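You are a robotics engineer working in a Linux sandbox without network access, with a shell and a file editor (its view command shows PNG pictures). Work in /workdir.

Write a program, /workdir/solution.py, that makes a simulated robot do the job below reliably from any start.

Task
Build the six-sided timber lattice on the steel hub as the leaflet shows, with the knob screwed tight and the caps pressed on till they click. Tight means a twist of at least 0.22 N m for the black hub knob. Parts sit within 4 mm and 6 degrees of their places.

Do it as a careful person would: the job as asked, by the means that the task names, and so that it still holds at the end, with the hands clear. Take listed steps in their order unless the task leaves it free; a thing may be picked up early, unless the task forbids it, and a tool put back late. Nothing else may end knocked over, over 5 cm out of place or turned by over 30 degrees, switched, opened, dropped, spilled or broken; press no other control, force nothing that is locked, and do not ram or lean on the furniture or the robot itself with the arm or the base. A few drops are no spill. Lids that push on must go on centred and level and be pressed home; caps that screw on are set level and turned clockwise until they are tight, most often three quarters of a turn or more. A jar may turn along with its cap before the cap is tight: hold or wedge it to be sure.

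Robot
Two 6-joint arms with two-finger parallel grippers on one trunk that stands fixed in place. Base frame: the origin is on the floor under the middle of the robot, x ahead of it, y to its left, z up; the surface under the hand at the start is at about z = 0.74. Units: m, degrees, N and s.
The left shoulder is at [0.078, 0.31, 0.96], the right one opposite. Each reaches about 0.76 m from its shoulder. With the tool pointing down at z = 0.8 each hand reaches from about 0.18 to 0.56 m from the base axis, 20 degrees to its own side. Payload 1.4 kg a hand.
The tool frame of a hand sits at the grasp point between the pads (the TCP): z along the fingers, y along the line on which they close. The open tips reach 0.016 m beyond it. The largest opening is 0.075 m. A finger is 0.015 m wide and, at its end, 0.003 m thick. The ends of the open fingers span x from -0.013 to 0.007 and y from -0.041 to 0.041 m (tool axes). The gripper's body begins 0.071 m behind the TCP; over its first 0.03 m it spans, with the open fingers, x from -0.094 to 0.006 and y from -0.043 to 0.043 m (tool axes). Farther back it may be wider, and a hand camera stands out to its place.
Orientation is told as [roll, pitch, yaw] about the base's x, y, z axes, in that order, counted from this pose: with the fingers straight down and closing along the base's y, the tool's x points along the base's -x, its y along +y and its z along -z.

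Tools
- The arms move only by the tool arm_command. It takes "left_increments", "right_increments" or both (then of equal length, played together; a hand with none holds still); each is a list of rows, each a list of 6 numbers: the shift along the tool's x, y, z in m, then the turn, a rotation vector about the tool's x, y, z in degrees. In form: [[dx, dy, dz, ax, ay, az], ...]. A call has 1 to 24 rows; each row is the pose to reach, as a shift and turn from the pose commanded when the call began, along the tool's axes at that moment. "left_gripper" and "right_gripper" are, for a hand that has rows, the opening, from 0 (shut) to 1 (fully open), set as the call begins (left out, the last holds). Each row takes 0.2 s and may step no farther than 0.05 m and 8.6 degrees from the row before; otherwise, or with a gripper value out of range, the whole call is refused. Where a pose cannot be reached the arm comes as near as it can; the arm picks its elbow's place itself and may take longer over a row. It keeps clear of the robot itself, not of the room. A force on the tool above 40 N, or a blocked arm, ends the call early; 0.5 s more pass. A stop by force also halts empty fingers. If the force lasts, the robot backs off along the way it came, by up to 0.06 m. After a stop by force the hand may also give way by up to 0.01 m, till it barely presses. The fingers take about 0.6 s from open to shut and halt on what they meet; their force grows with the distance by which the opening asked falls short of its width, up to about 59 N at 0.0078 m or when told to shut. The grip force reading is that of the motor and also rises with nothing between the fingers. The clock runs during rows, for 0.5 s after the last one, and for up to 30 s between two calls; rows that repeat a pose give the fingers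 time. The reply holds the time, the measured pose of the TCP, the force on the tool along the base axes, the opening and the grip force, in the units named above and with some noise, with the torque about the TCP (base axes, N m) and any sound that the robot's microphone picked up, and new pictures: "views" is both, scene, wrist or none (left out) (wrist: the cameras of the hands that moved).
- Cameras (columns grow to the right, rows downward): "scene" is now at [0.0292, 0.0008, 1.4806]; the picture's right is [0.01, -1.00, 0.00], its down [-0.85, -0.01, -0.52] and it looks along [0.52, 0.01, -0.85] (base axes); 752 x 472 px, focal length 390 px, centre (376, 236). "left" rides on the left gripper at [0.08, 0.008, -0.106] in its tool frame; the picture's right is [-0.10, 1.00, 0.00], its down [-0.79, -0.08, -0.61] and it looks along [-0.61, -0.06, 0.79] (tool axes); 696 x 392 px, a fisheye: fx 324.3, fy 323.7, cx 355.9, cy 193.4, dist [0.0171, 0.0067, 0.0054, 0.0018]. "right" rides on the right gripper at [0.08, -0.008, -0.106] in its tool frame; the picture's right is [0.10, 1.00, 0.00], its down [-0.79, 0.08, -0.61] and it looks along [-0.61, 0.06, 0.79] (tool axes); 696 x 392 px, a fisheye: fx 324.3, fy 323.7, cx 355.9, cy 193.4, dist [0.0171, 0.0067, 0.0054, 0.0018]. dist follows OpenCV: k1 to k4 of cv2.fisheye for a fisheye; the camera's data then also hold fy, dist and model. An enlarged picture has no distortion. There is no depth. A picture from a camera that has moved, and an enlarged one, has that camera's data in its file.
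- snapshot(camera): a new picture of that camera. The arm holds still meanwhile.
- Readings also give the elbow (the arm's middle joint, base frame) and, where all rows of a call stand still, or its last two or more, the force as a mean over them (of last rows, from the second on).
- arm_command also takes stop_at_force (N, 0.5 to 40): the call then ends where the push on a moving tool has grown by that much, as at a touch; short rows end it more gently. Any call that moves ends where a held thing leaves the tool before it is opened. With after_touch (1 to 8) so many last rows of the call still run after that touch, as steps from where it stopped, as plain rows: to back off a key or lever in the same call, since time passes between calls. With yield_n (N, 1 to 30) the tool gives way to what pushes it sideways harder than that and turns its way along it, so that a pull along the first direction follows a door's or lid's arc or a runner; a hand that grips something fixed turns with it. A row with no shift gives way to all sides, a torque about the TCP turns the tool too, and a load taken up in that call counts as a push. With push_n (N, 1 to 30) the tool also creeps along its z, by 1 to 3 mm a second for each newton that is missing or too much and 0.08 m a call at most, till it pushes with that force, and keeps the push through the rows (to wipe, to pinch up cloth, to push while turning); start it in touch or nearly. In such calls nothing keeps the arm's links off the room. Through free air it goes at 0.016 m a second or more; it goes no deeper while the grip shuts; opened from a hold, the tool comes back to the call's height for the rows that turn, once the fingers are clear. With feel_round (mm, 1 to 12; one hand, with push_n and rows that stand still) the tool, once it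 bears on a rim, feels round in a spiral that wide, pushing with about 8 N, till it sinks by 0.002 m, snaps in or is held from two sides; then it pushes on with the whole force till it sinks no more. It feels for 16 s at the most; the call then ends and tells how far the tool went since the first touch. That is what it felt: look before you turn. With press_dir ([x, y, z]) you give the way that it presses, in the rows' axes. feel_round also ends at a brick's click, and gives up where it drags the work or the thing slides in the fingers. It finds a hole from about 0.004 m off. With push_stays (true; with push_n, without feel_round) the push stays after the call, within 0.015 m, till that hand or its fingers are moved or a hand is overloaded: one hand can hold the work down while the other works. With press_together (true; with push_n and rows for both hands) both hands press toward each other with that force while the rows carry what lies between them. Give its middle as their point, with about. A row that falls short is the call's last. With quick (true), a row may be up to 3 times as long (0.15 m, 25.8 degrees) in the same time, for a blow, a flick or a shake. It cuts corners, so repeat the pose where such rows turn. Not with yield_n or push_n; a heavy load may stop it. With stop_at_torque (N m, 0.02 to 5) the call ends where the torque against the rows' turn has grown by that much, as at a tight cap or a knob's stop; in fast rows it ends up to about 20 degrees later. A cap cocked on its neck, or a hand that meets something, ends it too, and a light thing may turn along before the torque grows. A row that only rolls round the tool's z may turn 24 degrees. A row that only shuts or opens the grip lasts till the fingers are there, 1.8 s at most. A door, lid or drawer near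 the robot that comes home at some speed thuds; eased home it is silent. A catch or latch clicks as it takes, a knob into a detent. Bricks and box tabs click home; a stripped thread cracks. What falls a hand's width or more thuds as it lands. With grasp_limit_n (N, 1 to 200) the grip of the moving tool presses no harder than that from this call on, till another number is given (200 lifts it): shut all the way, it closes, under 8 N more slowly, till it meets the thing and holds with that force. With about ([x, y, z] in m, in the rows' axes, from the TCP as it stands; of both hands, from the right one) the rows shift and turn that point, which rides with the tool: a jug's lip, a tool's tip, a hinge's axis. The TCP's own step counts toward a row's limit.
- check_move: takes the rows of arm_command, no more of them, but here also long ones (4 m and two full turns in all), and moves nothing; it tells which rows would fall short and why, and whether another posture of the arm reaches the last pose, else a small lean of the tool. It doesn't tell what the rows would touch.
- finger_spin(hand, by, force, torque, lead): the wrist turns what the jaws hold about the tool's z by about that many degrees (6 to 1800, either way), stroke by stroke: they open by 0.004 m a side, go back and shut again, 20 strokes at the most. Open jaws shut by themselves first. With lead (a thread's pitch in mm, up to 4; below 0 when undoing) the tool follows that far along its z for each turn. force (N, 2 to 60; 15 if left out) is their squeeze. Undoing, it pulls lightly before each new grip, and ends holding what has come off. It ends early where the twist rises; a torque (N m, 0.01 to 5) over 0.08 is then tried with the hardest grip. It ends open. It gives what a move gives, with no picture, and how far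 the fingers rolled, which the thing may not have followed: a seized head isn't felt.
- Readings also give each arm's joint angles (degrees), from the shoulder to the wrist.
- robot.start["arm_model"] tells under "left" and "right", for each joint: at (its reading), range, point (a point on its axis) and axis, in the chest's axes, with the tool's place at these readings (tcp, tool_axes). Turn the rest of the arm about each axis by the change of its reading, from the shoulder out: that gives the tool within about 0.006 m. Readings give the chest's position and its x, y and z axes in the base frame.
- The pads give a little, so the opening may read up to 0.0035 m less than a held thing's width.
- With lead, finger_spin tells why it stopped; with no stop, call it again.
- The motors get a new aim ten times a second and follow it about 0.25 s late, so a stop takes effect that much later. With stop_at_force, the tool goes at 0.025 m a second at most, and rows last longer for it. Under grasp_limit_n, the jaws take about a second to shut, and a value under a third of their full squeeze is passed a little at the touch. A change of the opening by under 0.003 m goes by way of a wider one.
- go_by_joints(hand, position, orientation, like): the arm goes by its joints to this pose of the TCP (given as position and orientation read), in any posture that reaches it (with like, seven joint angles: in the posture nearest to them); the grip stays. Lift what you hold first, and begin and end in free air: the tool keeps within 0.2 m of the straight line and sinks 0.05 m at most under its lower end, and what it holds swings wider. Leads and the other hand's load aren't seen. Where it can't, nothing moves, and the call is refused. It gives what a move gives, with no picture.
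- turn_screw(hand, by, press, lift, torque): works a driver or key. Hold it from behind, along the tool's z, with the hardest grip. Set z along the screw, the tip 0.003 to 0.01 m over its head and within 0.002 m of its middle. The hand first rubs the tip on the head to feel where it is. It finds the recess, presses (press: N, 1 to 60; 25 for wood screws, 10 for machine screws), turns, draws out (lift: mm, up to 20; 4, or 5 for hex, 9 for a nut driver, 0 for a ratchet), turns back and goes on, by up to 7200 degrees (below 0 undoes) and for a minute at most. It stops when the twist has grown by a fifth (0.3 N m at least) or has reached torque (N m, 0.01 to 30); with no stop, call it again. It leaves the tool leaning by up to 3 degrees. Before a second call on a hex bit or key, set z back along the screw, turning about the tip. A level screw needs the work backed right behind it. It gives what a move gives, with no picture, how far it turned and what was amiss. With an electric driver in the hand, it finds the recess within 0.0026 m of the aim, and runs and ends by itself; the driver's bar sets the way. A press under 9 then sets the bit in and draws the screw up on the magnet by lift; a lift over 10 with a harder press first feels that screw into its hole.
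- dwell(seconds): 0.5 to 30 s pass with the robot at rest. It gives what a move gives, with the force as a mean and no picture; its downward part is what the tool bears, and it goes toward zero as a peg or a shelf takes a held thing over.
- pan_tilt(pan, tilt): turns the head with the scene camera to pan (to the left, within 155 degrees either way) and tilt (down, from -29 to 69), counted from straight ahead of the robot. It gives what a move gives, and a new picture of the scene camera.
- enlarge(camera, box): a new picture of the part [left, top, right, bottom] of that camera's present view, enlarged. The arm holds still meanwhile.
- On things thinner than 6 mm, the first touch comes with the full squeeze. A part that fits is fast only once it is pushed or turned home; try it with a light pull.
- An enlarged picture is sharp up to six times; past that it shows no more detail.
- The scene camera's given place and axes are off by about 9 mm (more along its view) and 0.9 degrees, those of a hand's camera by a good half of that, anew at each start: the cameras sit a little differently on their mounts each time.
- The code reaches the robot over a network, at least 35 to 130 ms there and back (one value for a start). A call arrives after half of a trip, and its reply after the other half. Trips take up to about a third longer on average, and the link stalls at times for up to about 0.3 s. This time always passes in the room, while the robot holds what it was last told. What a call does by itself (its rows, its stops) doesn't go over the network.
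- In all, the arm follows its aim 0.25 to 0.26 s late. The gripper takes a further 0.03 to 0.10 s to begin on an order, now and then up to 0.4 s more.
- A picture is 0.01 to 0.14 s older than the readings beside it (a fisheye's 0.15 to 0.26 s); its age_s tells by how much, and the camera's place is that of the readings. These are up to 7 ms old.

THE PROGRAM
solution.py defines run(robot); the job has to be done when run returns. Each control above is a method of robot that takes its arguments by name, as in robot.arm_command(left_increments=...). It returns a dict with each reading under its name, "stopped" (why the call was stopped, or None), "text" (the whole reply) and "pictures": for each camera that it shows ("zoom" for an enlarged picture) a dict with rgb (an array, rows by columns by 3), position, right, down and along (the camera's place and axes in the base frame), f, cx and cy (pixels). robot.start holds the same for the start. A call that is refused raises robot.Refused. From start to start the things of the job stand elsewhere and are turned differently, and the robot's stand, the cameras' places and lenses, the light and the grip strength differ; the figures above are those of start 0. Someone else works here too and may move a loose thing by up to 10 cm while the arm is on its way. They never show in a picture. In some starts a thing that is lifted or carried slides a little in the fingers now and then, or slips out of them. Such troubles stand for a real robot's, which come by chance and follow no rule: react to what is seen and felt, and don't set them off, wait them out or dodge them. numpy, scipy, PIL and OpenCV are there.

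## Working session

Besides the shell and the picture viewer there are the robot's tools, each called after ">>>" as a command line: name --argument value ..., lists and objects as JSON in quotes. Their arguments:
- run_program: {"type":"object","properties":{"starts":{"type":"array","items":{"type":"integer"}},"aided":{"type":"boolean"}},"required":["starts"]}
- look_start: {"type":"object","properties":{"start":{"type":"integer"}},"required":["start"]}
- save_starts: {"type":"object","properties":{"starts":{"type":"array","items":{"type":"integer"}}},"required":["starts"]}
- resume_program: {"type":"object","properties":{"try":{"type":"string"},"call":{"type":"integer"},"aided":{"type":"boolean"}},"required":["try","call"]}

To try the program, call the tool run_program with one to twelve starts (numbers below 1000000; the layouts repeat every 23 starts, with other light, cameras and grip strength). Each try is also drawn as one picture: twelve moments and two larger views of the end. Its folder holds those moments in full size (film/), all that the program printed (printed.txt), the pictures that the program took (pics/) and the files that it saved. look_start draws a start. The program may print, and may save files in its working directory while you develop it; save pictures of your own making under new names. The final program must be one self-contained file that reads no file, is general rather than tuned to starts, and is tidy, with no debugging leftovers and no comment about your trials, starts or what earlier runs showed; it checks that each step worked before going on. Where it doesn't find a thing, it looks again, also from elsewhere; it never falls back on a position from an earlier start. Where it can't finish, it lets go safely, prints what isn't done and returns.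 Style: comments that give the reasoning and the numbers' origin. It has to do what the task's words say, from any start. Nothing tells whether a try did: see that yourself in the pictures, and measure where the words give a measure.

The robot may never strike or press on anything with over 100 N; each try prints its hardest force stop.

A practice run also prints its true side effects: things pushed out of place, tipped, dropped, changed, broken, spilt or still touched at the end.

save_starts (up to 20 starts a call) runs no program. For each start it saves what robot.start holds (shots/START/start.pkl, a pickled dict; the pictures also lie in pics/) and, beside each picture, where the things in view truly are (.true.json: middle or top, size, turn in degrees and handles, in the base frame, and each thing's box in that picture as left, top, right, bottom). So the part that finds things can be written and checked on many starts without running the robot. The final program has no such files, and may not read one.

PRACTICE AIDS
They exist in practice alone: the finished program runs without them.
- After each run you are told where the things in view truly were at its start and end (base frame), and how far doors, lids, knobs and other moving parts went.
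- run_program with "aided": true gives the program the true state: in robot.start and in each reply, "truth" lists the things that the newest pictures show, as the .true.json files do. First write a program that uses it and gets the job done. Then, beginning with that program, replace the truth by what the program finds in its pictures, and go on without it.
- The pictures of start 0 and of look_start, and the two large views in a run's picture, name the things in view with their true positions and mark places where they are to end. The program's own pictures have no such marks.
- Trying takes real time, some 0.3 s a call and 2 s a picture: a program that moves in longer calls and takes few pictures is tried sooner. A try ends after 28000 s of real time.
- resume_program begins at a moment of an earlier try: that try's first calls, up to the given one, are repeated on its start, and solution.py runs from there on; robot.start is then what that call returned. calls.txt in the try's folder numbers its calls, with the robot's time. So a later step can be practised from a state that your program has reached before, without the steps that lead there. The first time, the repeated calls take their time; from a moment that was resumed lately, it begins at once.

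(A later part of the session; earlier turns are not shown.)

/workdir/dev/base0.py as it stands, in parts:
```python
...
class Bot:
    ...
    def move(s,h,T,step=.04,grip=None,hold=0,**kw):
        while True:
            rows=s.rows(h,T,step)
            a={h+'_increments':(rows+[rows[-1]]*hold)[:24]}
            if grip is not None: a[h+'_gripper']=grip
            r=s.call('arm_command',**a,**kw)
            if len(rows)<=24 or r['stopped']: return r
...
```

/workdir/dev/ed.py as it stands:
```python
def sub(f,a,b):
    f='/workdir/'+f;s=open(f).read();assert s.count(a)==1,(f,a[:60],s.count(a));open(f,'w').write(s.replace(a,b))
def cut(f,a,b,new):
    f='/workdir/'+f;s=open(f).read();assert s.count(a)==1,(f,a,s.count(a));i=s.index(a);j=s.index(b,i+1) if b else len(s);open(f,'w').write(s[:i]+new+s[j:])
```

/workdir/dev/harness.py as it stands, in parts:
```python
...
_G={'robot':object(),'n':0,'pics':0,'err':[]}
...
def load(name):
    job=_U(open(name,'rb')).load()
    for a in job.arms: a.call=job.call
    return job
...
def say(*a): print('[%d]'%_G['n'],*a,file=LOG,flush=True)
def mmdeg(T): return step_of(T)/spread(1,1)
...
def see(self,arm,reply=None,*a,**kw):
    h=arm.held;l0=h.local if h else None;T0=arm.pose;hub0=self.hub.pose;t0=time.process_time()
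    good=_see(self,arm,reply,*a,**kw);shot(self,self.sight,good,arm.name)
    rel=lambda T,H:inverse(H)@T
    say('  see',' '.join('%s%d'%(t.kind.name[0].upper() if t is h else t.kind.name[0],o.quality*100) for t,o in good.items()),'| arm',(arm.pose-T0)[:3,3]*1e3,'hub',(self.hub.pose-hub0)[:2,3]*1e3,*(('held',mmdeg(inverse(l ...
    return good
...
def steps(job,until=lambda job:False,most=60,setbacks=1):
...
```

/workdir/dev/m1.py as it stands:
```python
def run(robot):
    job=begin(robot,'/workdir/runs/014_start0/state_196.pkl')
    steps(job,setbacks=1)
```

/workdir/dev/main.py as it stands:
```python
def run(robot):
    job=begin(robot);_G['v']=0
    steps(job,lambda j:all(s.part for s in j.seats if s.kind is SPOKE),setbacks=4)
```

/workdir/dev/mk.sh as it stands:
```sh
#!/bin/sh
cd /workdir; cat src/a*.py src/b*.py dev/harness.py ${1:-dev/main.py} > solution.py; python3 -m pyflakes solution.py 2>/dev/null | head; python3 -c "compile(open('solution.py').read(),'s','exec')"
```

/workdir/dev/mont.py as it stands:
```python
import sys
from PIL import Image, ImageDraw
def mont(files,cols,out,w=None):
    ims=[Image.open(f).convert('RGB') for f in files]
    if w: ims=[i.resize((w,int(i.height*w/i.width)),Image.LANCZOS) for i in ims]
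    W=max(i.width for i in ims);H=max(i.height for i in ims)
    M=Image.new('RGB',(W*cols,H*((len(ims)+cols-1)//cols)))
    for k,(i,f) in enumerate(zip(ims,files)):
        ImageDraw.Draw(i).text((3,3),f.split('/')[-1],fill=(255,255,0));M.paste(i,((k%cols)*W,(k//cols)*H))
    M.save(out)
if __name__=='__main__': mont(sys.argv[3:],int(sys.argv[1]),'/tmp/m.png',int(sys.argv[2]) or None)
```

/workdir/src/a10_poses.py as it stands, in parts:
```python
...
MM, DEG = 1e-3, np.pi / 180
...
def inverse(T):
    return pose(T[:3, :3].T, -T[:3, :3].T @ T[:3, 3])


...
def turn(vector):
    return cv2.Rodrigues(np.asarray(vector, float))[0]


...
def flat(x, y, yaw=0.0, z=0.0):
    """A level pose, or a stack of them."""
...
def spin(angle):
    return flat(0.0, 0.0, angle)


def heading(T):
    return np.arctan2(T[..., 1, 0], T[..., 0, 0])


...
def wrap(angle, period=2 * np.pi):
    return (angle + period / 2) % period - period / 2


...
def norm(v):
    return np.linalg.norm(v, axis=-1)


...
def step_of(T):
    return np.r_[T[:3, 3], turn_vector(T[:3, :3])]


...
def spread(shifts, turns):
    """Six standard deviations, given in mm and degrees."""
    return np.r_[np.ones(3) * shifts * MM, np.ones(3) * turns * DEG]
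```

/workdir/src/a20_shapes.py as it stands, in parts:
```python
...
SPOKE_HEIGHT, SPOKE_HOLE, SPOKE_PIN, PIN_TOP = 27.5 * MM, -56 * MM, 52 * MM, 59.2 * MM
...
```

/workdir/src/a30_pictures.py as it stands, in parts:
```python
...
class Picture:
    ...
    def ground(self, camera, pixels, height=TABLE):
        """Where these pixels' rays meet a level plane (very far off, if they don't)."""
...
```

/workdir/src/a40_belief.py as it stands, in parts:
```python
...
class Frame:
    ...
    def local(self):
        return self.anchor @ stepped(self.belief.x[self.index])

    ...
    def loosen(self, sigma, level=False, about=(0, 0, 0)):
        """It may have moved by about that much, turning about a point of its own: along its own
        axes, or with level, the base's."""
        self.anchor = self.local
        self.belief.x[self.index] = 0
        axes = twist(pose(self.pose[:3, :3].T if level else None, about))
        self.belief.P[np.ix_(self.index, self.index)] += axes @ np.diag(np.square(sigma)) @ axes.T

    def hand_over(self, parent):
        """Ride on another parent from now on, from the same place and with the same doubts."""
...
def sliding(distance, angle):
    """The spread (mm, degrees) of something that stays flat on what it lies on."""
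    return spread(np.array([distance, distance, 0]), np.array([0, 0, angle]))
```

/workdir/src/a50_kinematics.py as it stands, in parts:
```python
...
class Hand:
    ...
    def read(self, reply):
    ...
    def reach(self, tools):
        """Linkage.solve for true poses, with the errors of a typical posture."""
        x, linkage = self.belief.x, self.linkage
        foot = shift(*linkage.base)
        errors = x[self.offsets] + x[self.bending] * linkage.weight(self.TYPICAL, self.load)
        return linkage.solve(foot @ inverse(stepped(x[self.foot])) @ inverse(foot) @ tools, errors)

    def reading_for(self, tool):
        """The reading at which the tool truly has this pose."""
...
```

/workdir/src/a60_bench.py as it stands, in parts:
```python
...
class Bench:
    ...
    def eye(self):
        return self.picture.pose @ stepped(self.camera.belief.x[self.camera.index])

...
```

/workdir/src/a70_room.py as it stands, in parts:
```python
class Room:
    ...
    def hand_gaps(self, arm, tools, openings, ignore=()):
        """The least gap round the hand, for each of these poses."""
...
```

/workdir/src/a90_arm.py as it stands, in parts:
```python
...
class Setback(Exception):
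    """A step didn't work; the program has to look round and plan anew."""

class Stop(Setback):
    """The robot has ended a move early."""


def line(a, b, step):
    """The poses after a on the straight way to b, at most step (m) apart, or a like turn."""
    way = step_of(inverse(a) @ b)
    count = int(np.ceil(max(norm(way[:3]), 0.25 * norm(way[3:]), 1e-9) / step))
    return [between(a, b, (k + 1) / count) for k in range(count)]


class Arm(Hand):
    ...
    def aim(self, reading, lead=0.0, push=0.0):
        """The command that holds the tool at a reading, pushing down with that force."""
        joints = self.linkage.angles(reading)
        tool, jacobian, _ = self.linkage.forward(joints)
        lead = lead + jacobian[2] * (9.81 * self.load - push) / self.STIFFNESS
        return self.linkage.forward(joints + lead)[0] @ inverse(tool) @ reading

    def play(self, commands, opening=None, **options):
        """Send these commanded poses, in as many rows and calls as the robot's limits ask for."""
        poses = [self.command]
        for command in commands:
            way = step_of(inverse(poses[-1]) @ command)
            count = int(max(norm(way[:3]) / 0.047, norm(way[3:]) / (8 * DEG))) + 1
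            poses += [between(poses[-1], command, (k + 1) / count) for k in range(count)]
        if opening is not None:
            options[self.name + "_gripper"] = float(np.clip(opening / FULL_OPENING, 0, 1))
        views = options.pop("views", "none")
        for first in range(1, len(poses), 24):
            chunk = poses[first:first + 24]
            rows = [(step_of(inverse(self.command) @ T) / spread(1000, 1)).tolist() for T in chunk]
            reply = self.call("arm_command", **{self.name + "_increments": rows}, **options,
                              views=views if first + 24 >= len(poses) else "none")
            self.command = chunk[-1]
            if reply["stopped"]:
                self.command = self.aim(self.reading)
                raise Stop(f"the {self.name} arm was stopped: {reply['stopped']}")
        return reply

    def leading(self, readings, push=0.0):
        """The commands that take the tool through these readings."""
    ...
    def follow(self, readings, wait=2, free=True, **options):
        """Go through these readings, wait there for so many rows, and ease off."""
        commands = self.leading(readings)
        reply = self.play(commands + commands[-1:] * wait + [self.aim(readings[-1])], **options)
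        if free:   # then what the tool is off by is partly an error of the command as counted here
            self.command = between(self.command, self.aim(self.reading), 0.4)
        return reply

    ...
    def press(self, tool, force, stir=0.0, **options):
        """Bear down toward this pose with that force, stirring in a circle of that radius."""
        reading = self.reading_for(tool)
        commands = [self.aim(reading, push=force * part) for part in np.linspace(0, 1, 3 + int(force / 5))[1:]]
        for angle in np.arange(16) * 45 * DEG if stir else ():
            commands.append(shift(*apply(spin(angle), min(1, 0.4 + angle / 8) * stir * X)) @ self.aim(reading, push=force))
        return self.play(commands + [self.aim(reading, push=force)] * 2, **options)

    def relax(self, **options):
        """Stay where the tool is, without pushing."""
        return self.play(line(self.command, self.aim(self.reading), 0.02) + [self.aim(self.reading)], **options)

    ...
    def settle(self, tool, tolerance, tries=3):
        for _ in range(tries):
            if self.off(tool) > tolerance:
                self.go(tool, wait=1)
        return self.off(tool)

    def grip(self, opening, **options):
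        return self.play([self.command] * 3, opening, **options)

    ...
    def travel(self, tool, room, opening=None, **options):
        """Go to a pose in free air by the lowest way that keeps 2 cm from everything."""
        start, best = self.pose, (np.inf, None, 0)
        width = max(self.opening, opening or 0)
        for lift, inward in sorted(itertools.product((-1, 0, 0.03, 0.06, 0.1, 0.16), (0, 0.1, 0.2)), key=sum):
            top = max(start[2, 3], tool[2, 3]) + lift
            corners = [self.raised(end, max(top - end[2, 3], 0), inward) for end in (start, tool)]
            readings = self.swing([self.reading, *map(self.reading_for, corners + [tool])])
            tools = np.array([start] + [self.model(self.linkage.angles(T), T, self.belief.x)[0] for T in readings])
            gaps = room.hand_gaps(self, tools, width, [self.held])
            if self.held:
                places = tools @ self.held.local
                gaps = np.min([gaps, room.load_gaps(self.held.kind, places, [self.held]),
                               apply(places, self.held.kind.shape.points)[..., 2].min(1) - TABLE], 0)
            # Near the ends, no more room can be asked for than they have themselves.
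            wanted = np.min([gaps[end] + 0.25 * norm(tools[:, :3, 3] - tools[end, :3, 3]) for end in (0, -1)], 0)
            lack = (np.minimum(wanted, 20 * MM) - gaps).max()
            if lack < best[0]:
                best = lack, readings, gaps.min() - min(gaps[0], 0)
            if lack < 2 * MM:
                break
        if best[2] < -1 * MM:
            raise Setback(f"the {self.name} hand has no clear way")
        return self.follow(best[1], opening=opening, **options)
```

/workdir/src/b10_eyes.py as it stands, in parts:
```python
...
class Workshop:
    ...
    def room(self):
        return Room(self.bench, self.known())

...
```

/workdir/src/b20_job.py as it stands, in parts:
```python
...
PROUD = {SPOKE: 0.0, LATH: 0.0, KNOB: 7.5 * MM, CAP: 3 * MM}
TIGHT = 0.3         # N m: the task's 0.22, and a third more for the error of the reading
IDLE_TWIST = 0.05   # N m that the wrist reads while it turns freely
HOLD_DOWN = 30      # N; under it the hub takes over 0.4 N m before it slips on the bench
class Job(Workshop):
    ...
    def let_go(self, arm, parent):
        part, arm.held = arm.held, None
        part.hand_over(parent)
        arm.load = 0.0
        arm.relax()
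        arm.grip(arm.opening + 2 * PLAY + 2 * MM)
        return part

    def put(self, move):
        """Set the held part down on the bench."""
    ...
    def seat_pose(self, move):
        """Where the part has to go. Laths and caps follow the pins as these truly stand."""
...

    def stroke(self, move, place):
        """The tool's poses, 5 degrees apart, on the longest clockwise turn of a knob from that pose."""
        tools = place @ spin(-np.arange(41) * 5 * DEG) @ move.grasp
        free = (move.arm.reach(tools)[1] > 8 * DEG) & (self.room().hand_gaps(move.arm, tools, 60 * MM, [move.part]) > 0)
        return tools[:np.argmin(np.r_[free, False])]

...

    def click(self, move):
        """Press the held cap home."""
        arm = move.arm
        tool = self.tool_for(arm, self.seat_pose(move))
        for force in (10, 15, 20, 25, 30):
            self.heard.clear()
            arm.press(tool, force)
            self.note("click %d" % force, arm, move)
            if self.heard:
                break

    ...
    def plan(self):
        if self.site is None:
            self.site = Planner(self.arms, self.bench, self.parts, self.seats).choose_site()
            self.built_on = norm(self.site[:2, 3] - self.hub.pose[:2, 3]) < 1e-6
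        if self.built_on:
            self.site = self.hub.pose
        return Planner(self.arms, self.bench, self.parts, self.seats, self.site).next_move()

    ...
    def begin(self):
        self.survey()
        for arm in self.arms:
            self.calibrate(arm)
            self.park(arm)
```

```bash
cd /workdir; PYTHONPATH=dev python3 - <<'E'
from ed import *
cut('src/b20_job.py','    def stroke(self, move, place):','    def click(self, move):','''    def stroke(self, move, yaw, height):
        """How far the hand can turn the knob clockwise from that place on the stud."""
        angles = np.arange(41) * 5 * DEG
        tools = self.hub.pose @ flat(0, 0, yaw - angles, height) @ move.grasp
        free = (move.arm.reach(tools)[1] > 8 * DEG) & (self.room().hand_gaps(move.arm, tools, 60 * MM, [move.part]) > 0)
        return angles[max(np.argmin(np.r_[free, False]) - 1, 0)]

    def turn_knob(self, move):
        """One stroke, leaning on the knob so that the hub can't turn along; tell if it got tight."""
        arm, place = move.arm, inverse(self.hub.pose) @ move.part.pose
        yaw, height = heading(place), place[2, 3]
        stroke = self.stroke(move, yaw, height)

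        def tool(angle):
            return self.hub.pose @ flat(0, 0, yaw - angle, height) @ move.grasp

        def turn_through(angles, push):
            arm.play(arm.leading([arm.reading_for(tool(angle)) for angle in angles], push))

        # Pictures tell the height to 0.5 mm; well above the spokes, the knob spins freely.
        if height - PITCH * stroke / (2 * np.pi) > SPOKE_HEIGHT + 0.8 * MM:
            arm.press(tool(0), HOLD_DOWN / 2)
            turn_through(np.linspace(0, stroke, 36)[1:], HOLD_DOWN / 2)
            return False
        arm.press(tool(0), HOLD_DOWN)
        angle, twists = 0.0, [0.0] * 3
        # Once the flange bears, the twist grows by 0.012 N m a degree. A reading is off by
        # 0.03 N m, so three count together.
        while angle < stroke and np.mean(twists[-3:]) < TIGHT:
            step = (2 if max(twists[-2:]) > 0.1 or len(twists) < 5 else 8) * DEG
            turn_through([angle + step / 2, angle + step], HOLD_DOWN)
            angle += step
            twists.append(arm.torque[2] - IDLE_TWIST)
        say("twists", np.round(np.array(twists[3:]) * 100).astype(int), arm.force)
        return np.mean(twists[-3:]) >= TIGHT

    def regrip_knob(self, move):
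        """Let the knob go, turn back, and take it where the longest stroke begins."""
        arm = move.arm
        knob = self.let_go(arm, self.hub)
        height = knob.local[2, 3]
        yaw = max(heading(knob.local) + np.arange(6) * 60 * DEG, key=lambda yaw: self.stroke(move, yaw, height))
        start = self.hub.pose @ flat(0, 0, yaw, height)
        # Of the two ways round, only the one that the wrist's joint goes is open.
        about = arm.joints[5] - arm.reach((start @ move.grasp)[None])[0][0, 5]
        back = about + wrap(yaw - heading(knob.local) - about)
        way = [arm.reading_for(start @ spin(-angle) @ move.grasp) for angle in np.linspace(back, 0, 24)]
        knob.put(flat(0, 0, yaw, height), self.hub, spread(np.array([0.3, 0.3, 1.5]), np.array([1, 1, 3])))
        self.hub.loosen(sliding(0.5, 1), level=True)
        self.see(arm, arm.follow(way, wait=3, views="wrist"))
        say("knob", mmdeg(knob.local), mmdeg(self.hub.pose)[[0, 1, 5]])
        arm.settle(self.hub.pose @ flat(0, 0, heading(knob.local), knob.local[2, 3]) @ move.grasp, 1.5 * MM, 2)
        arm.grip(0)
        knob.hand_over(arm)
        arm.held = knob

    def screw(self, move):
        """The thread is six turns long, and a stroke is about half a turn."""
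        for _ in range(25):
            if self.turn_knob(move):
                return
            self.regrip_knob(move)
        raise Setback("the knob doesn't get tight")

''')
sub('src/b20_job.py','''        part, arm.held = arm.held, None
        part.hand_over(parent)
        arm.load = 0.0
        arm.relax()
''','''        arm.load = 0.0
        arm.relax()
        part, arm.held = arm.held, None
        part.hand_over(parent)
''')
sub('src/b20_job.py','TIGHT = 0.3 ','PITCH = 1.25 * MM   # of the stud, an M8\nTIGHT = 0.3 ')
cut('src/a90_arm.py','class Stop(Setback):','def line(a, b, step):','')
sub('src/a90_arm.py','raise Stop(','raise Setback(')
E
sh dev/mk.sh dev/m1.py
```

```text
(no output)
```

>>> resume_program --try "014_start0" --call 196

```text
start 0: the program ran to its end; ended at 1195 s after 250 calls; force stops 0; side effects: cell knob is still touched; picture: runs/020_start0/film.png
truly, at the start (base frame, m): steel hub middle [0.461, -0.095, 0.76], turned -84.0 degrees; dark spoke middle [0.339, 0.239, 0.77], turned -99.0 degrees; dark spoke middle [0.431, 0.28, 0.77], turned -78.0 degrees; dark spoke middle [0.593, 0.428, 0.77], turned 87.0 degrees; dark spoke middle [0.518, 0.06, 0.77], turned 179.0 degrees; dark spoke middle [0.819, 0.215, 0.77], turned -145.0 degrees; dark spoke middle [0.457, 0.43, 0.77], turned -129.0 degrees; pale lath middle [0.427, -0.362, 0.745], turned -74.0 degrees; pale lath middle [0.672, -0.326, 0.745], turned -44.0 degrees; pale lath middle [0.371, -0.559, 0.745], turned 112.0 degrees; pale lath middle [0.575, -0.443, 0.745], turned -168.0 degrees; pale lath middle [0.412, -0.202, 0.745], turned -174.0 degrees; pale lath middle [0.619, -0.131, 0.745], turned 39.0 degrees; orange pin cap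 middle [0.362, 0.443, 0.748], turned -111.0 degrees; orange pin cap middle [0.366, 0.363, 0.748], turned -169.0 degrees; orange pin cap middle [0.722, 0.274, 0.748], turned -153.0 degrees
truly, at the end (base frame, m): steel hub middle [0.422, 0.024, 0.761], turned -41.0 degrees; dark spoke middle [0.438, 0.116, 0.77], turned 81.0 degrees; dark spoke middle [0.509, 0.056, 0.77], turned 21.0 degrees; dark spoke middle [0.493, -0.035, 0.77], turned -39.0 degrees; dark spoke middle [0.335, -0.007, 0.77], turned -160.0 degrees; dark spoke middle [0.406, -0.067, 0.77], turned -99.0 degrees; dark spoke middle [0.35, 0.084, 0.77], turned 141.0 degrees; pale lath middle [0.427, -0.362, 0.745], turned -74.0 degrees; pale lath middle [0.672, -0.326, 0.745], turned -44.0 degrees; pale lath middle [0.371, -0.559, 0.745], turned 112.0 degrees; pale lath middle [0.575, -0.443, 0.745], turned -168.0 degrees; pale lath middle [0.412, -0.202, 0.745], turned -174.0 degrees; pale lath middle [0.619, -0.131, 0.745], turned 39.0 degrees; orange pin cap middle [0.362, 0.443, 0.748], turned -111.0 degrees; orange pin cap middle [0.366, 0.363, 0.748], turned -169.0 degrees; orange pin cap middle [0.722, 0.274, 0.748], turned -153.0 degrees
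SETBACK 446 the knob doesn't get tight
calls 446 cpu 70 seated 6
```

```bash
cd /workdir; grep -v "  see " runs/020_start0/log.txt | cut -c1-125 | sed 's/ op .*//' | head -100
```

```text
[196] MOVE knob 7 right to [ 437.9 -537.5] from [ 551.1 -553.2] tilt 24 at [-7.5  0.0 25.3] w 41 cost 5.2 t 0
[208] MOVE knob 7 right seat 0 from [ 440.6 -535.7] tilt 0 at [-3.0  0.0 24.0] w 41 cost 1.0 t 523.9
[220]   lined off [-0.3  0.4 17.6  0.1 -0.1 -0.0] F [ 4.8  4.2 -0.3]
[221]   down off [ 0.2 -0.1 10.4  0.1 -0.0  0.1] F [-2.8 -2.7 -0.2]
[222]   pressed off [ 0.1 -0.4  6.3 -0.1 -0.0  0.0] F [-1.2 -1.0  3.5]
[223]   seen off [ 0.3  0.2  7.2  0.0  0.0 -0.1] F [ 1.2  1.6 -0.1]
[230] knob [ -0.1  -0.1  35.1  -0.1   0.1 -90.9] [421.6  24.3  80.3]
[238] knob [ -0.2  -0.1  35.0  -0.1   0.2 -91.6] [421.7  24.1  80.2]
[246] knob [ -0.2  -0.1  34.5   0.1   0.0 -87.0] [421.8  23.9  80.2]
[254] knob [ -0.2  -0.1  34.5   0.1   0.1 -87.7] [421.9  23.8  80.3]
[263] knob [ -0.1  -0.1  33.9  -0.0   0.1 -87.9] [422.0  23.7  80.2]
[271] knob [ -0.1  -0.1  33.8   0.1  -0.1 -87.7] [422.0  23.7  80.3]
[279] knob [ -0.1  -0.1  33.6  -0.1  -0.1 -89.2] [421.8  23.7  80.2]
[288] knob [ -0.1  -0.1  33.7  -0.2   0.1 -89.3] [421.8  23.8  80.3]
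[297] knob [ -0.1  -0.1  33.3   0.0  -0.1 -88.9] [421.8  23.6  80.2]
[306] knob [ -0.2  -0.1  33.1  -0.1   0.1 -89.3] [422.0  23.7  80.2]
[316] knob [ -0.1  -0.1  33.2  -0.0  -0.1 -88.7] [422.1  23.7  80.2]
[324] knob [ -0.2  -0.0  33.0  -0.2   0.1 -89.3] [422.0  23.7  80.2]
[333] knob [ -0.1  -0.1  32.7   0.1   0.1 -88.4] [422.1  23.6  80.2]
[342] knob [ -0.1  -0.1  32.3   0.0   0.0 -88.5] [422.1  23.6  80.1]
[352] knob [ -0.0  -0.1  32.2  -0.0   0.1 -88.7] [422.1  23.6  80.1]
[361] knob [ -0.1  -0.1  31.8   0.1  -0.0 -88.4] [422.1  23.6  79.9]
[370] knob [ -0.2  -0.1  31.6  -0.1   0.3 -88.8] [422.4  23.5  79.9]
[378] knob [ -0.2  -0.0  31.9  -0.1  -0.0 -89.6] [422.1  23.5  80.0]
[388] knob [ -0.1  -0.1  31.3  -0.2   0.2 -89.9] [422.2  23.4  79.9]
[398] knob [ -0.1  -0.1  31.3   0.0  -0.1 -90.8] [422.3  23.3  79.9]
[407] knob [ -0.1  -0.1  30.9  -0.1   0.0 -91.2] [422.5  23.3  79.9]
[417] knob [ -0.1  -0.0  30.7   0.2  -0.0 -86.4] [422.6  23.2  79.9]
[425] knob [ -0.1  -0.1  30.1   0.2   0.0 -86.2] [422.5  23.2  79.7]
[435] knob [ -0.1  -0.0  30.3   0.0  -0.0 -87.1] [422.3  22.9  79.8]
[443] knob [ -0.1  -0.1  29.8  -0.2   0.1 -87.7] [422.3  23.1  79.7]
[446] SETBACK the knob doesn't get tight
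```

```bash
cd /workdir/dev; cat > st.py <<'E'
from lib import *
__name__='lib'
for _f in sorted(glob.glob('/workdir/src/b*.py'))+['/workdir/dev/harness.py']: exec(compile(open(_f).read(),_f,'exec'))
import lib
lib.__dict__.update({k:v for k,v in globals().items() if k not in lib.__dict__ and not k.startswith('__')})
class FakeRobot: start=start(0)
_G['robot']=FakeRobot()
E
python3 - <<'E'
from st import *
job=load('../runs/020_start0/state_208.pkl');move=job.plan();H=job.hub.pose
print(job.bench.picture.ground(job.bench.eye(),job.bench.foot_pixels)*1e3)
for arm in job.arms:
    a=np.arange(0,360,15)*DEG;tools=H@flat(0,0,-a,.033)@move.grasp;q,room=arm.reach(tools)
    print(np.round(q[:,5]/DEG).astype(int));print(np.round(room/DEG).astype(int));print(np.round(job.room().hand_gaps(arm,tools,.06,[move.part])*1e3).astype(int))
E
```

```text
[[ 765.8 -299.2  740.0]
 [ 772.6  127.8  740.0]]
[ 112   96   81   67   52   38   24   10   -3  -17  -31  -45  -59  -74  -88 -103 -119 -135 -151 -167  176  160  144  127]
[  6  22  32  30  28  26  24  23  23  23  25  26  28  30  30  15  -1 -17 -33 -49 -58 -42 -26  -9]
[14 14 13 13 13 13 13 13 13 13 13 14 14 14 13 13 13 13 13 13 13 13 13 14]
[ -34  -20   -6    7   21   35   49   64   78   93  108  124  140  156  172 -172 -155 -139 -123 -108  -92  -77  -63  -48]
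[ 13   6   0  -1   5  12  17  20  24  25  10  -6 -22 -38 -54 -54 -37 -21  -5  10  26  24  21  17]
[14 14 13 13 13 13 13 13 13 13 13 14 14 14 13 13 13 13 13 13 13 13 13 14]
```

```bash
cd /workdir; cat > dev/m1.py <<'E'
def run(robot):
    job=begin(robot,'/workdir/runs/018_start2/state_662.pkl')
    steps(job,setbacks=2)
E
sh dev/mk.sh dev/m1.py
```

```text
(no output)
```

>>> resume_program --try "018_start2" --call 662

```text
start 2: the program ran to its end; ended at 1940 s after 234 calls; force stops 0; side effects: cell cap3 is still touched; picture: runs/021_start2/film.png
truly, at the start (base frame, m): steel hub middle [0.511, 0.044, 0.76], turned -1.0 degrees; dark spoke middle [0.365, 0.483, 0.77], turned 39.0 degrees; dark spoke middle [0.255, 0.065, 0.77], turned 66.0 degrees; dark spoke middle [0.519, 0.47, 0.77], turned 56.0 degrees; dark spoke middle [0.753, 0.257, 0.77], turned 106.0 degrees; dark spoke middle [0.41, 0.289, 0.77], turned -47.0 degrees; dark spoke middle [0.288, 0.258, 0.77], turned 77.0 degrees; pale lath middle [0.269, -0.312, 0.745], turned -98.0 degrees; pale lath middle [0.363, -0.162, 0.745], turned 116.0 degrees; pale lath middle [0.509, -0.178, 0.745], turned -99.0 degrees; pale lath middle [0.236, -0.112, 0.745], turned -90.0 degrees; pale lath middle [0.563, -0.395, 0.745], turned 30.0 degrees; pale lath middle [0.426, -0.358, 0.745], turned -103.0 degrees; orange pin cap middle [0.23, 0.225, 0.748], turned -50.0 degrees; orange pin cap middle [0.23, 0.164, 0.748], turned -88.0 degrees; orange pin cap middle [0.55, 0.264, 0.748], turned 103.0 degrees
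truly, at the end (base frame, m): steel hub middle [0.347, -0.002, 0.761], turned 93.0 degrees; dark spoke middle [0.34, 0.092, 0.77], turned 95.0 degrees; dark spoke middle [0.263, 0.039, 0.77], turned 155.0 degrees; dark spoke middle [0.424, 0.051, 0.77], turned 35.0 degrees; dark spoke middle [0.354, -0.094, 0.77], turned -85.0 degrees; dark spoke middle [0.43, -0.041, 0.77], turned -25.0 degrees; dark spoke middle [0.27, -0.054, 0.77], turned -145.0 degrees; pale lath middle [0.401, 0.112, 0.785], turned -25.0 degrees; pale lath middle [0.276, 0.102, 0.774], turned -145.0 degrees; pale lath middle [0.418, -0.105, 0.785], turned -145.0 degrees; pale lath middle [0.293, -0.115, 0.774], turned 154.0 degrees; pale lath middle [0.472, 0.009, 0.774], turned 95.0 degrees; pale lath middle [0.222, -0.012, 0.785], turned -85.0 degrees; orange pin cap middle [0.23, 0.225, 0.748], turned -50.0 degrees; orange pin cap middle [0.23, 0.164, 0.748], turned -88.0 degrees; orange pin cap middle [0.227, -0.084, 0.799], turned 17.0 degrees
SETBACK 894 the left arm was stopped: stopped in row 12 (left hand): the arm was blocked; the commanded pose is now the measured one
SETBACK 896 the right hand has no clear way
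calls 896 cpu 90 seated 16
```

```bash
cd /workdir; grep -v "  see " runs/021_start2/log.txt | cut -c1-125 | sed 's/ op .*//' | head -100
```

```text
[662] MOVE lath 8 right seat 2 from [ 302.5 -521.8] tilt 0 at [ 0.0  0.0 17.5] w 24 cost 0.2 t 0
[672]   lined off [ 0.4 -0.3 34.7 -0.0 -0.2  0.3] F [ 0.3  0.7 -0.3]
[673]   down off [-0.4  0.2  1.1 -0.1 -0.2 -0.2] F [-0.4 -1.2 -0.5]
[674]   pressed off [-0.2 -0.5  0.2  0.0 -0.1 -0.3] F [ 0.2 -0.0  2.5]
[675]   seen off [-0.7 -0.1  0.8  0.1 -0.0 -0.1] F [ 0.5  0.6 -0.5]
[679]   after True off [ 0.1  0.2 -0.5  0.1  0.1 -0.1] F [-0.5 -0.4  0.1]
[679] MOVE lath 13 right seat 0 from [ 478.9 -532.0] tilt 0 at [ 0.0  0.0 17.5] w 24 cost 0.5 t 1415.1
[689]   lined off [ 0.1 -0.2 35.3  0.1 -0.2 -0.2] F [-1.2 -1.6 -0.9]
[690]   down off [-0.7  0.7  1.5 -0.2  0.2  0.1] F [ 1.8  5.0 -1.0]
[691]   pressed off [-0.4  0.1 -0.1 -0.1 -0.2  0.2] F [-1.7 -1.6  3.4]
[692]   seen off [ 0.1 -0.0  0.7 -0.1 -0.2  0.2] F [-0.7  0.1 -0.2]
[696]   after True off [-0.8  0.1 -0.6 -0.1 -0.1  0.2] F [-2.5 -3.8  0.0]
[696] MOVE lath 10 right seat 4 from [ 562.9 -390.2] tilt 12 at [-2.3  0.0 18.5] w 24 cost 0.7 t 1460.6
[710]   lined off [ 0.2  0.1 35.3 -0.1  0.0  0.0] F [1.9 1.7 0.9]
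[711]   down off [ 0.3 -0.4  3.2 -0.2 -0.1 -0.2] F [-0.5  0.0  0.0]
[712]   pressed off [-0.2  1.1 -0.1  0.2  0.0 -0.0] F [-2.6 -1.6  3.1]
[713]   seen off [-0.0  0.5  0.5  0.3  0.1 -0.0] F [-2.9 -3.7 -0.4]
[717]   after True off [ 0.2  0.3  0.0 -0.5 -0.2 -0.1] F [-0.5 -0.1  0.9]
[717] MOVE lath 12 right seat 3 from [ 533.0 -256.8] tilt 0 at [ 0.0  0.0 17.5] w 24 cost 0.2 t 1507.1
[728]   lined off [ 0.3  0.4 24.4  0.0 -0.1 -0.0] F [-2.1 -1.7 -0.4]
[729]   down off [-0.2  0.0  1.2 -0.1  0.1  0.1] F [-1.1  0.0 -0.2]
[730]   pressed off [-0.3  0.2  0.3  0.0  0.2  0.1] F [-2.8 -1.9  3.7]
[731]   seen off [ 0.3  0.1  1.6 -0.0  0.3  0.1] F [2.0 0.6 0.4]
[735]   after True off [ 0.7  0.0  0.3 -0.3  0.2  0.1] F [1.6 1.2 0.1]
[735] MOVE lath 9 right seat 5 from [ 269.2 -306.9] tilt 12 at [ 2.3  0.0 18.5] w 24 cost 2.1 t 1550.3
[747]   lined off [ 0.0 -0.2 23.7 -0.0  0.0  0.1] F [-4.7 -9.7  0.2]
[748]   down off [-1.0  0.6  2.4 -0.2  0.2 -0.2] F [-0.2  0.0 -0.8]
[749]   pressed off [ 0.4  0.8  0.5 -0.2 -0.2 -0.1] F [2.1 3.4 4.1]
[750]   seen off [ 0.4 -0.2  1.7 -0.5  0.1 -0.1] F [1.3 3.3 0.2]
[754]   after True off [ 0.4  0.2  0.6  0.0 -0.0 -0.1] F [0.5 1.4 0.5]
[754] MOVE lath 11 right to [ 431.7 -360.7] from [ 426.3 -353.2] tilt 0 at [ 0.0  0.0 17.5] w 24 cost 72.5 t 1596.0
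[764] MOVE lath 11 right to [261.6 295.5] from [ 432.2 -360.3] tilt 36 at [-6.5  0.0 18.3] w 24 cost 27.7 t 1622.3
[776] MOVE lath 11 left seat 1 from [261.8 297.0] tilt 0 at [-45.0   0.0  17.5] w 24 cost 5.3 t 1652.9
[791]   lined off [ 0.2  0.1 23.9  0.1 -0.0  0.1] F [ 0.2 -0.1 -1.2]
[792]   down off [-0.3 -0.2  1.3 -0.2  0.1 -0.3] F [ 1.5 -1.1 -0.3]
[793]   pressed off [ 0.0 -0.2  0.5 -0.1  0.1 -0.3] F [-0.2 -0.1  3.3]
[794]   seen off [ 0.7 -0.4  1.5 -0.1 -0.3 -0.2] F [-0.3  0.9 -0.4]
[798]   after True off [ 0.3 -0.2 -0.0 -0.2  0.3 -0.1] F [ 4.5 -5.9  0.3]
[798] MOVE cap 18 left seat 2 from [551.7 267.7] tilt 12 at [-2.3  0.0 19.5] w 19 cost 2.8 t 1708.8
[811]   lined off [-0.4 -0.0 13.4 -0.0  0.1 -0.0] F [0.1 1.2 0.4]
[812]   down off [-0.3 -0.6  3.5  0.1  0.1 -0.1] F [-1.1  2.7 -0.4]
[813]   > arm_command heard: snap
[813]   pressed off [-1.5  1.1  1.1  0.2  0.1  0.1] F [ 0.2 -0.5  3.5]
[814]   seen off [-0.5  0.1  1.6  0.2  0.2 -0.0] F [-0.5 -0.5  0.1]
[815]   click 10 off [-0.8  0.1  0.8  0.1  0.2  0.1] F [ 0.2 -0.9 10.4]
[816]   click 15 off [-1.1  0.2  0.3  0.1  0.2 -0.0] F [ 0.2 -0.7 15.9]
[817]   click 20 off [-1.6  0.1  0.1  0.0  0.1 -0.1] F [-0.5  1.1 19.6]
[818]   click 25 off [-2.1 -0.1 -0.5  0.1  0.6 -0.0] F [-0.8  0.7 24.4]
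[819]   click 30 off [-4.9 -1.1 -4.4 -0.0  1.1  0.0] F [-0.4  0.9 27.8]
[823]   after True off [-0.5  0.3  3.2 -0.7 -1.6  0.0] F [-3.7  6.4 -1.4]
[823] MOVE cap 16 left seat 5 from [331.2 211.4] tilt 12 at [-2.0  1.1 19.5] w 19 cost 2.8 t 1765.4
[836]   lined off [ 0.4 -0.5 13.9 -0.3  0.0  0.0] F [-0.7  0.8 -0.8]
[837]   down off [ 1.1  1.0  4.9 -0.2 -0.3  0.2] F [ 4.8 -3.3 -0.1]
[838]   > arm_command heard: snap
[838]   pressed off [ 0.0 -0.0  0.0  0.1  0.0 -0.0] F [-1.3  1.4  1.9]
[839]   seen off [ 0.7 -0.4  0.2  0.1 -0.0 -0.0] F [ 0.1 -0.2  0.6]
[840]   click 10 off [-0.3 -0.4 -0.8 -0.0 -0.2 -0.0] F [ 2.8 -0.9 10.1]
[841]   click 15 off [-0.3  0.1 -1.2  0.2  0.2 -0.0] F [-2.8  1.2 14.0]
[842]   click 20 off [-0.7  0.7 -1.7  0.2  0.2 -0.0] F [-1.6  0.7 18.9]
[843]   click 25 off [-1.2  0.5 -2.1  0.4  0.5 -0.1] F [-1.9  1.1 23.5]
[844]   click 30 off [-3.6  2.7 -6.0  0.8  1.1 -0.1] F [-1.6  1.2 27.2]
[848]   after True off [-0.7  0.4  2.7 -1.1 -1.1  0.0] F [-3.3  1.9 -1.0]
[848] MOVE cap 17 right seat 4 from [ 364.3 -219.9] tilt 12 at [-1.6 -1.6 19.5] w 19 cost 2.9 t 1820.4
[862]   lined off [-0.9  0.3 12.4 -0.2  0.2 -0.1] F [-2.8 -1.4 -0.6]
[863]   down off [ 0.4 -0.4  4.9 -0.1  0.1  0.2] F [0.4 0.6 1.2]
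[864]   pressed off [-0.6 -0.5  0.9 -0.1  0.3  0.2] F [-0.5  0.3  3.0]
[865]   seen off [ 0.0  0.0  1.8 -0.1  0.1  0.2] F [2.3 2.3 2.3]
[866]   > arm_command heard: snap
[866]   click 10 off [-1.7  0.5 -1.0  0.0  0.2  0.2] F [ 1.9  1.2 10.4]
[870]   after True off [-0.5 -0.2  2.6  1.1 -1.3  0.0] F [4.4 3.1 0.7]
[870] MOVE cap 19 left seat 3 from [547.6 164.8] tilt 24 at [-4.3  1.2 19.8] w 19 cost 3.4 t 1870.2
[886]   lined off [ 0.3  0.6 13.2  0.1  0.1  0.1] F [ 0.7 -1.4 -0.5]
[887]   down off [ 0.7  0.3  3.8 -0.1 -0.1 -0.0] F [-0.1  0.4 -0.5]
[888]   > arm_command heard: snap
[888]   pressed off [-0.1 -0.1  0.3  0.0 -0.0 -0.1] F [ 0.4 -1.2  2.5]
[889]   seen off [ 0.9 -0.1  0.8 -0.2  0.0 -0.0] F [ 4.5 -6.3  1.1]
[890]   click 10 off [-0.6  0.9 -1.5  0.1 -0.1 -0.1] F [-0.0 -0.0 10.0]
[891]   click 15 off [-1.1  0.7 -2.1  0.2  0.3 -0.0] F [-0.8  1.3 14.3]
[892]   click 20 off [-2.5  0.4 -3.0  0.3  0.4 -0.2] F [ 0.5 -0.1 19.9]
[893]   click 25 off [-5.8  1.7 -5.8  0.7  1.1 -0.1] F [-1.1  1.9 23.5]
[894]   > arm_command stops so far: 1 | stopped in row 12 (left hand): the arm was blocked; the commanded pose is now the mea
[894] SETBACK the left arm was stopped: stopped in row 12 (left hand): the arm was blocked; the commanded pose is now the mea
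[894] MOVE cap 19 right seat 3 from [ 363.9 -143.6] tilt 0 at [ 0.0  0.0 18.5] w 19 cost 6.0 t 1927.8
[895]   > arm_command heard: pop | stops so far: 1
[896]   > arm_command stops so far: 1
[896] SETBACK the right hand has no clear way
```

```bash
cd /workdir/dev; python3 - <<'E'
from st import *
for run,st in (('021_start2',798),('021_start2',823),('021_start2',870),('020_start0',208),('014_start2',259)):
    job=load(f'../runs/{run}/state_{st}.pkl');m=job.plan();arm=m.arm;T=arm.reading_for(job.seat_pose(m)@inverse(m.turn)@m.turn@m.grasp)
    for f in (25,30):
        C=arm.aim(T,push=f);q=arm.linkage.angles(T);print(run,st,f,'lead mm %.0f deg %.0f'%(norm(C[:3,3]-T[:3,3])*1e3,norm(step_of(inverse(T)@C)[3:])/DEG),(arm.linkage.angles(C)-q)/DEG,q/DEG)
E
python3 mont.py 2 696 ../runs/021_start2/s0823.jpg ../runs/021_start2/s0870.jpg ../runs/021_start2/s0889.jpg ../runs/021_start2/s0750.jpg
```

```text
021_start2 798 25 lead mm 74 deg 10 [-0.0  7.1  4.0 -1.1 -0.5 -0.1] [ 64.6  41.3  87.4  43.6  85.5 -22.3]
021_start2 798 30 lead mm 89 deg 12 [-0.0  8.5  4.8 -1.3 -0.6 -0.2] [ 64.6  41.3  87.4  43.6  85.5 -22.3]
021_start2 823 25 lead mm 86 deg 11 [-0.0  7.9  4.2 -1.2 -0.2  0.0] [27.7 51.8 68.8 51.1 90.4  0.1]
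021_start2 823 30 lead mm 103 deg 13 [-0.0  9.5  5.0 -1.5 -0.2  0.1] [27.7 51.8 68.8 51.1 90.4  0.1]
021_start2 870 25 lead mm 132 deg 21 [-0.0  9.2  5.2  6.3 -0.0  0.0] [54.7 57.5 59.2 42.5 89.4 -2.7]
021_start2 870 30 lead mm 157 deg 25 [-0.0 11.0  6.2  7.6 -0.1  0.1] [54.7 57.5 59.2 42.5 89.4 -2.7]
020_start0 208 25 lead mm 98 deg 12 [ 0.0  8.4  4.2 -1.4  5.2  0.1] [38.5 60.7 55.7 63.8 92.2 78.1]
020_start0 208 30 lead mm 117 deg 15 [ 0.0 10.0  5.1 -1.7  6.3  0.1] [38.5 60.7 55.7 63.8 92.2 78.1]
014_start2 259 25 lead mm 72 deg 6 [ 0.0  7.3  3.6 -5.3 -1.6  0.2] [45.8 52.4 71.0 55.0 92.0 -7.1]
014_start2 259 30 lead mm 86 deg 7 [ 0.0  8.8  4.3 -6.4 -1.9  0.3] [45.8 52.4 71.0 55.0 92.0 -7.1]
```

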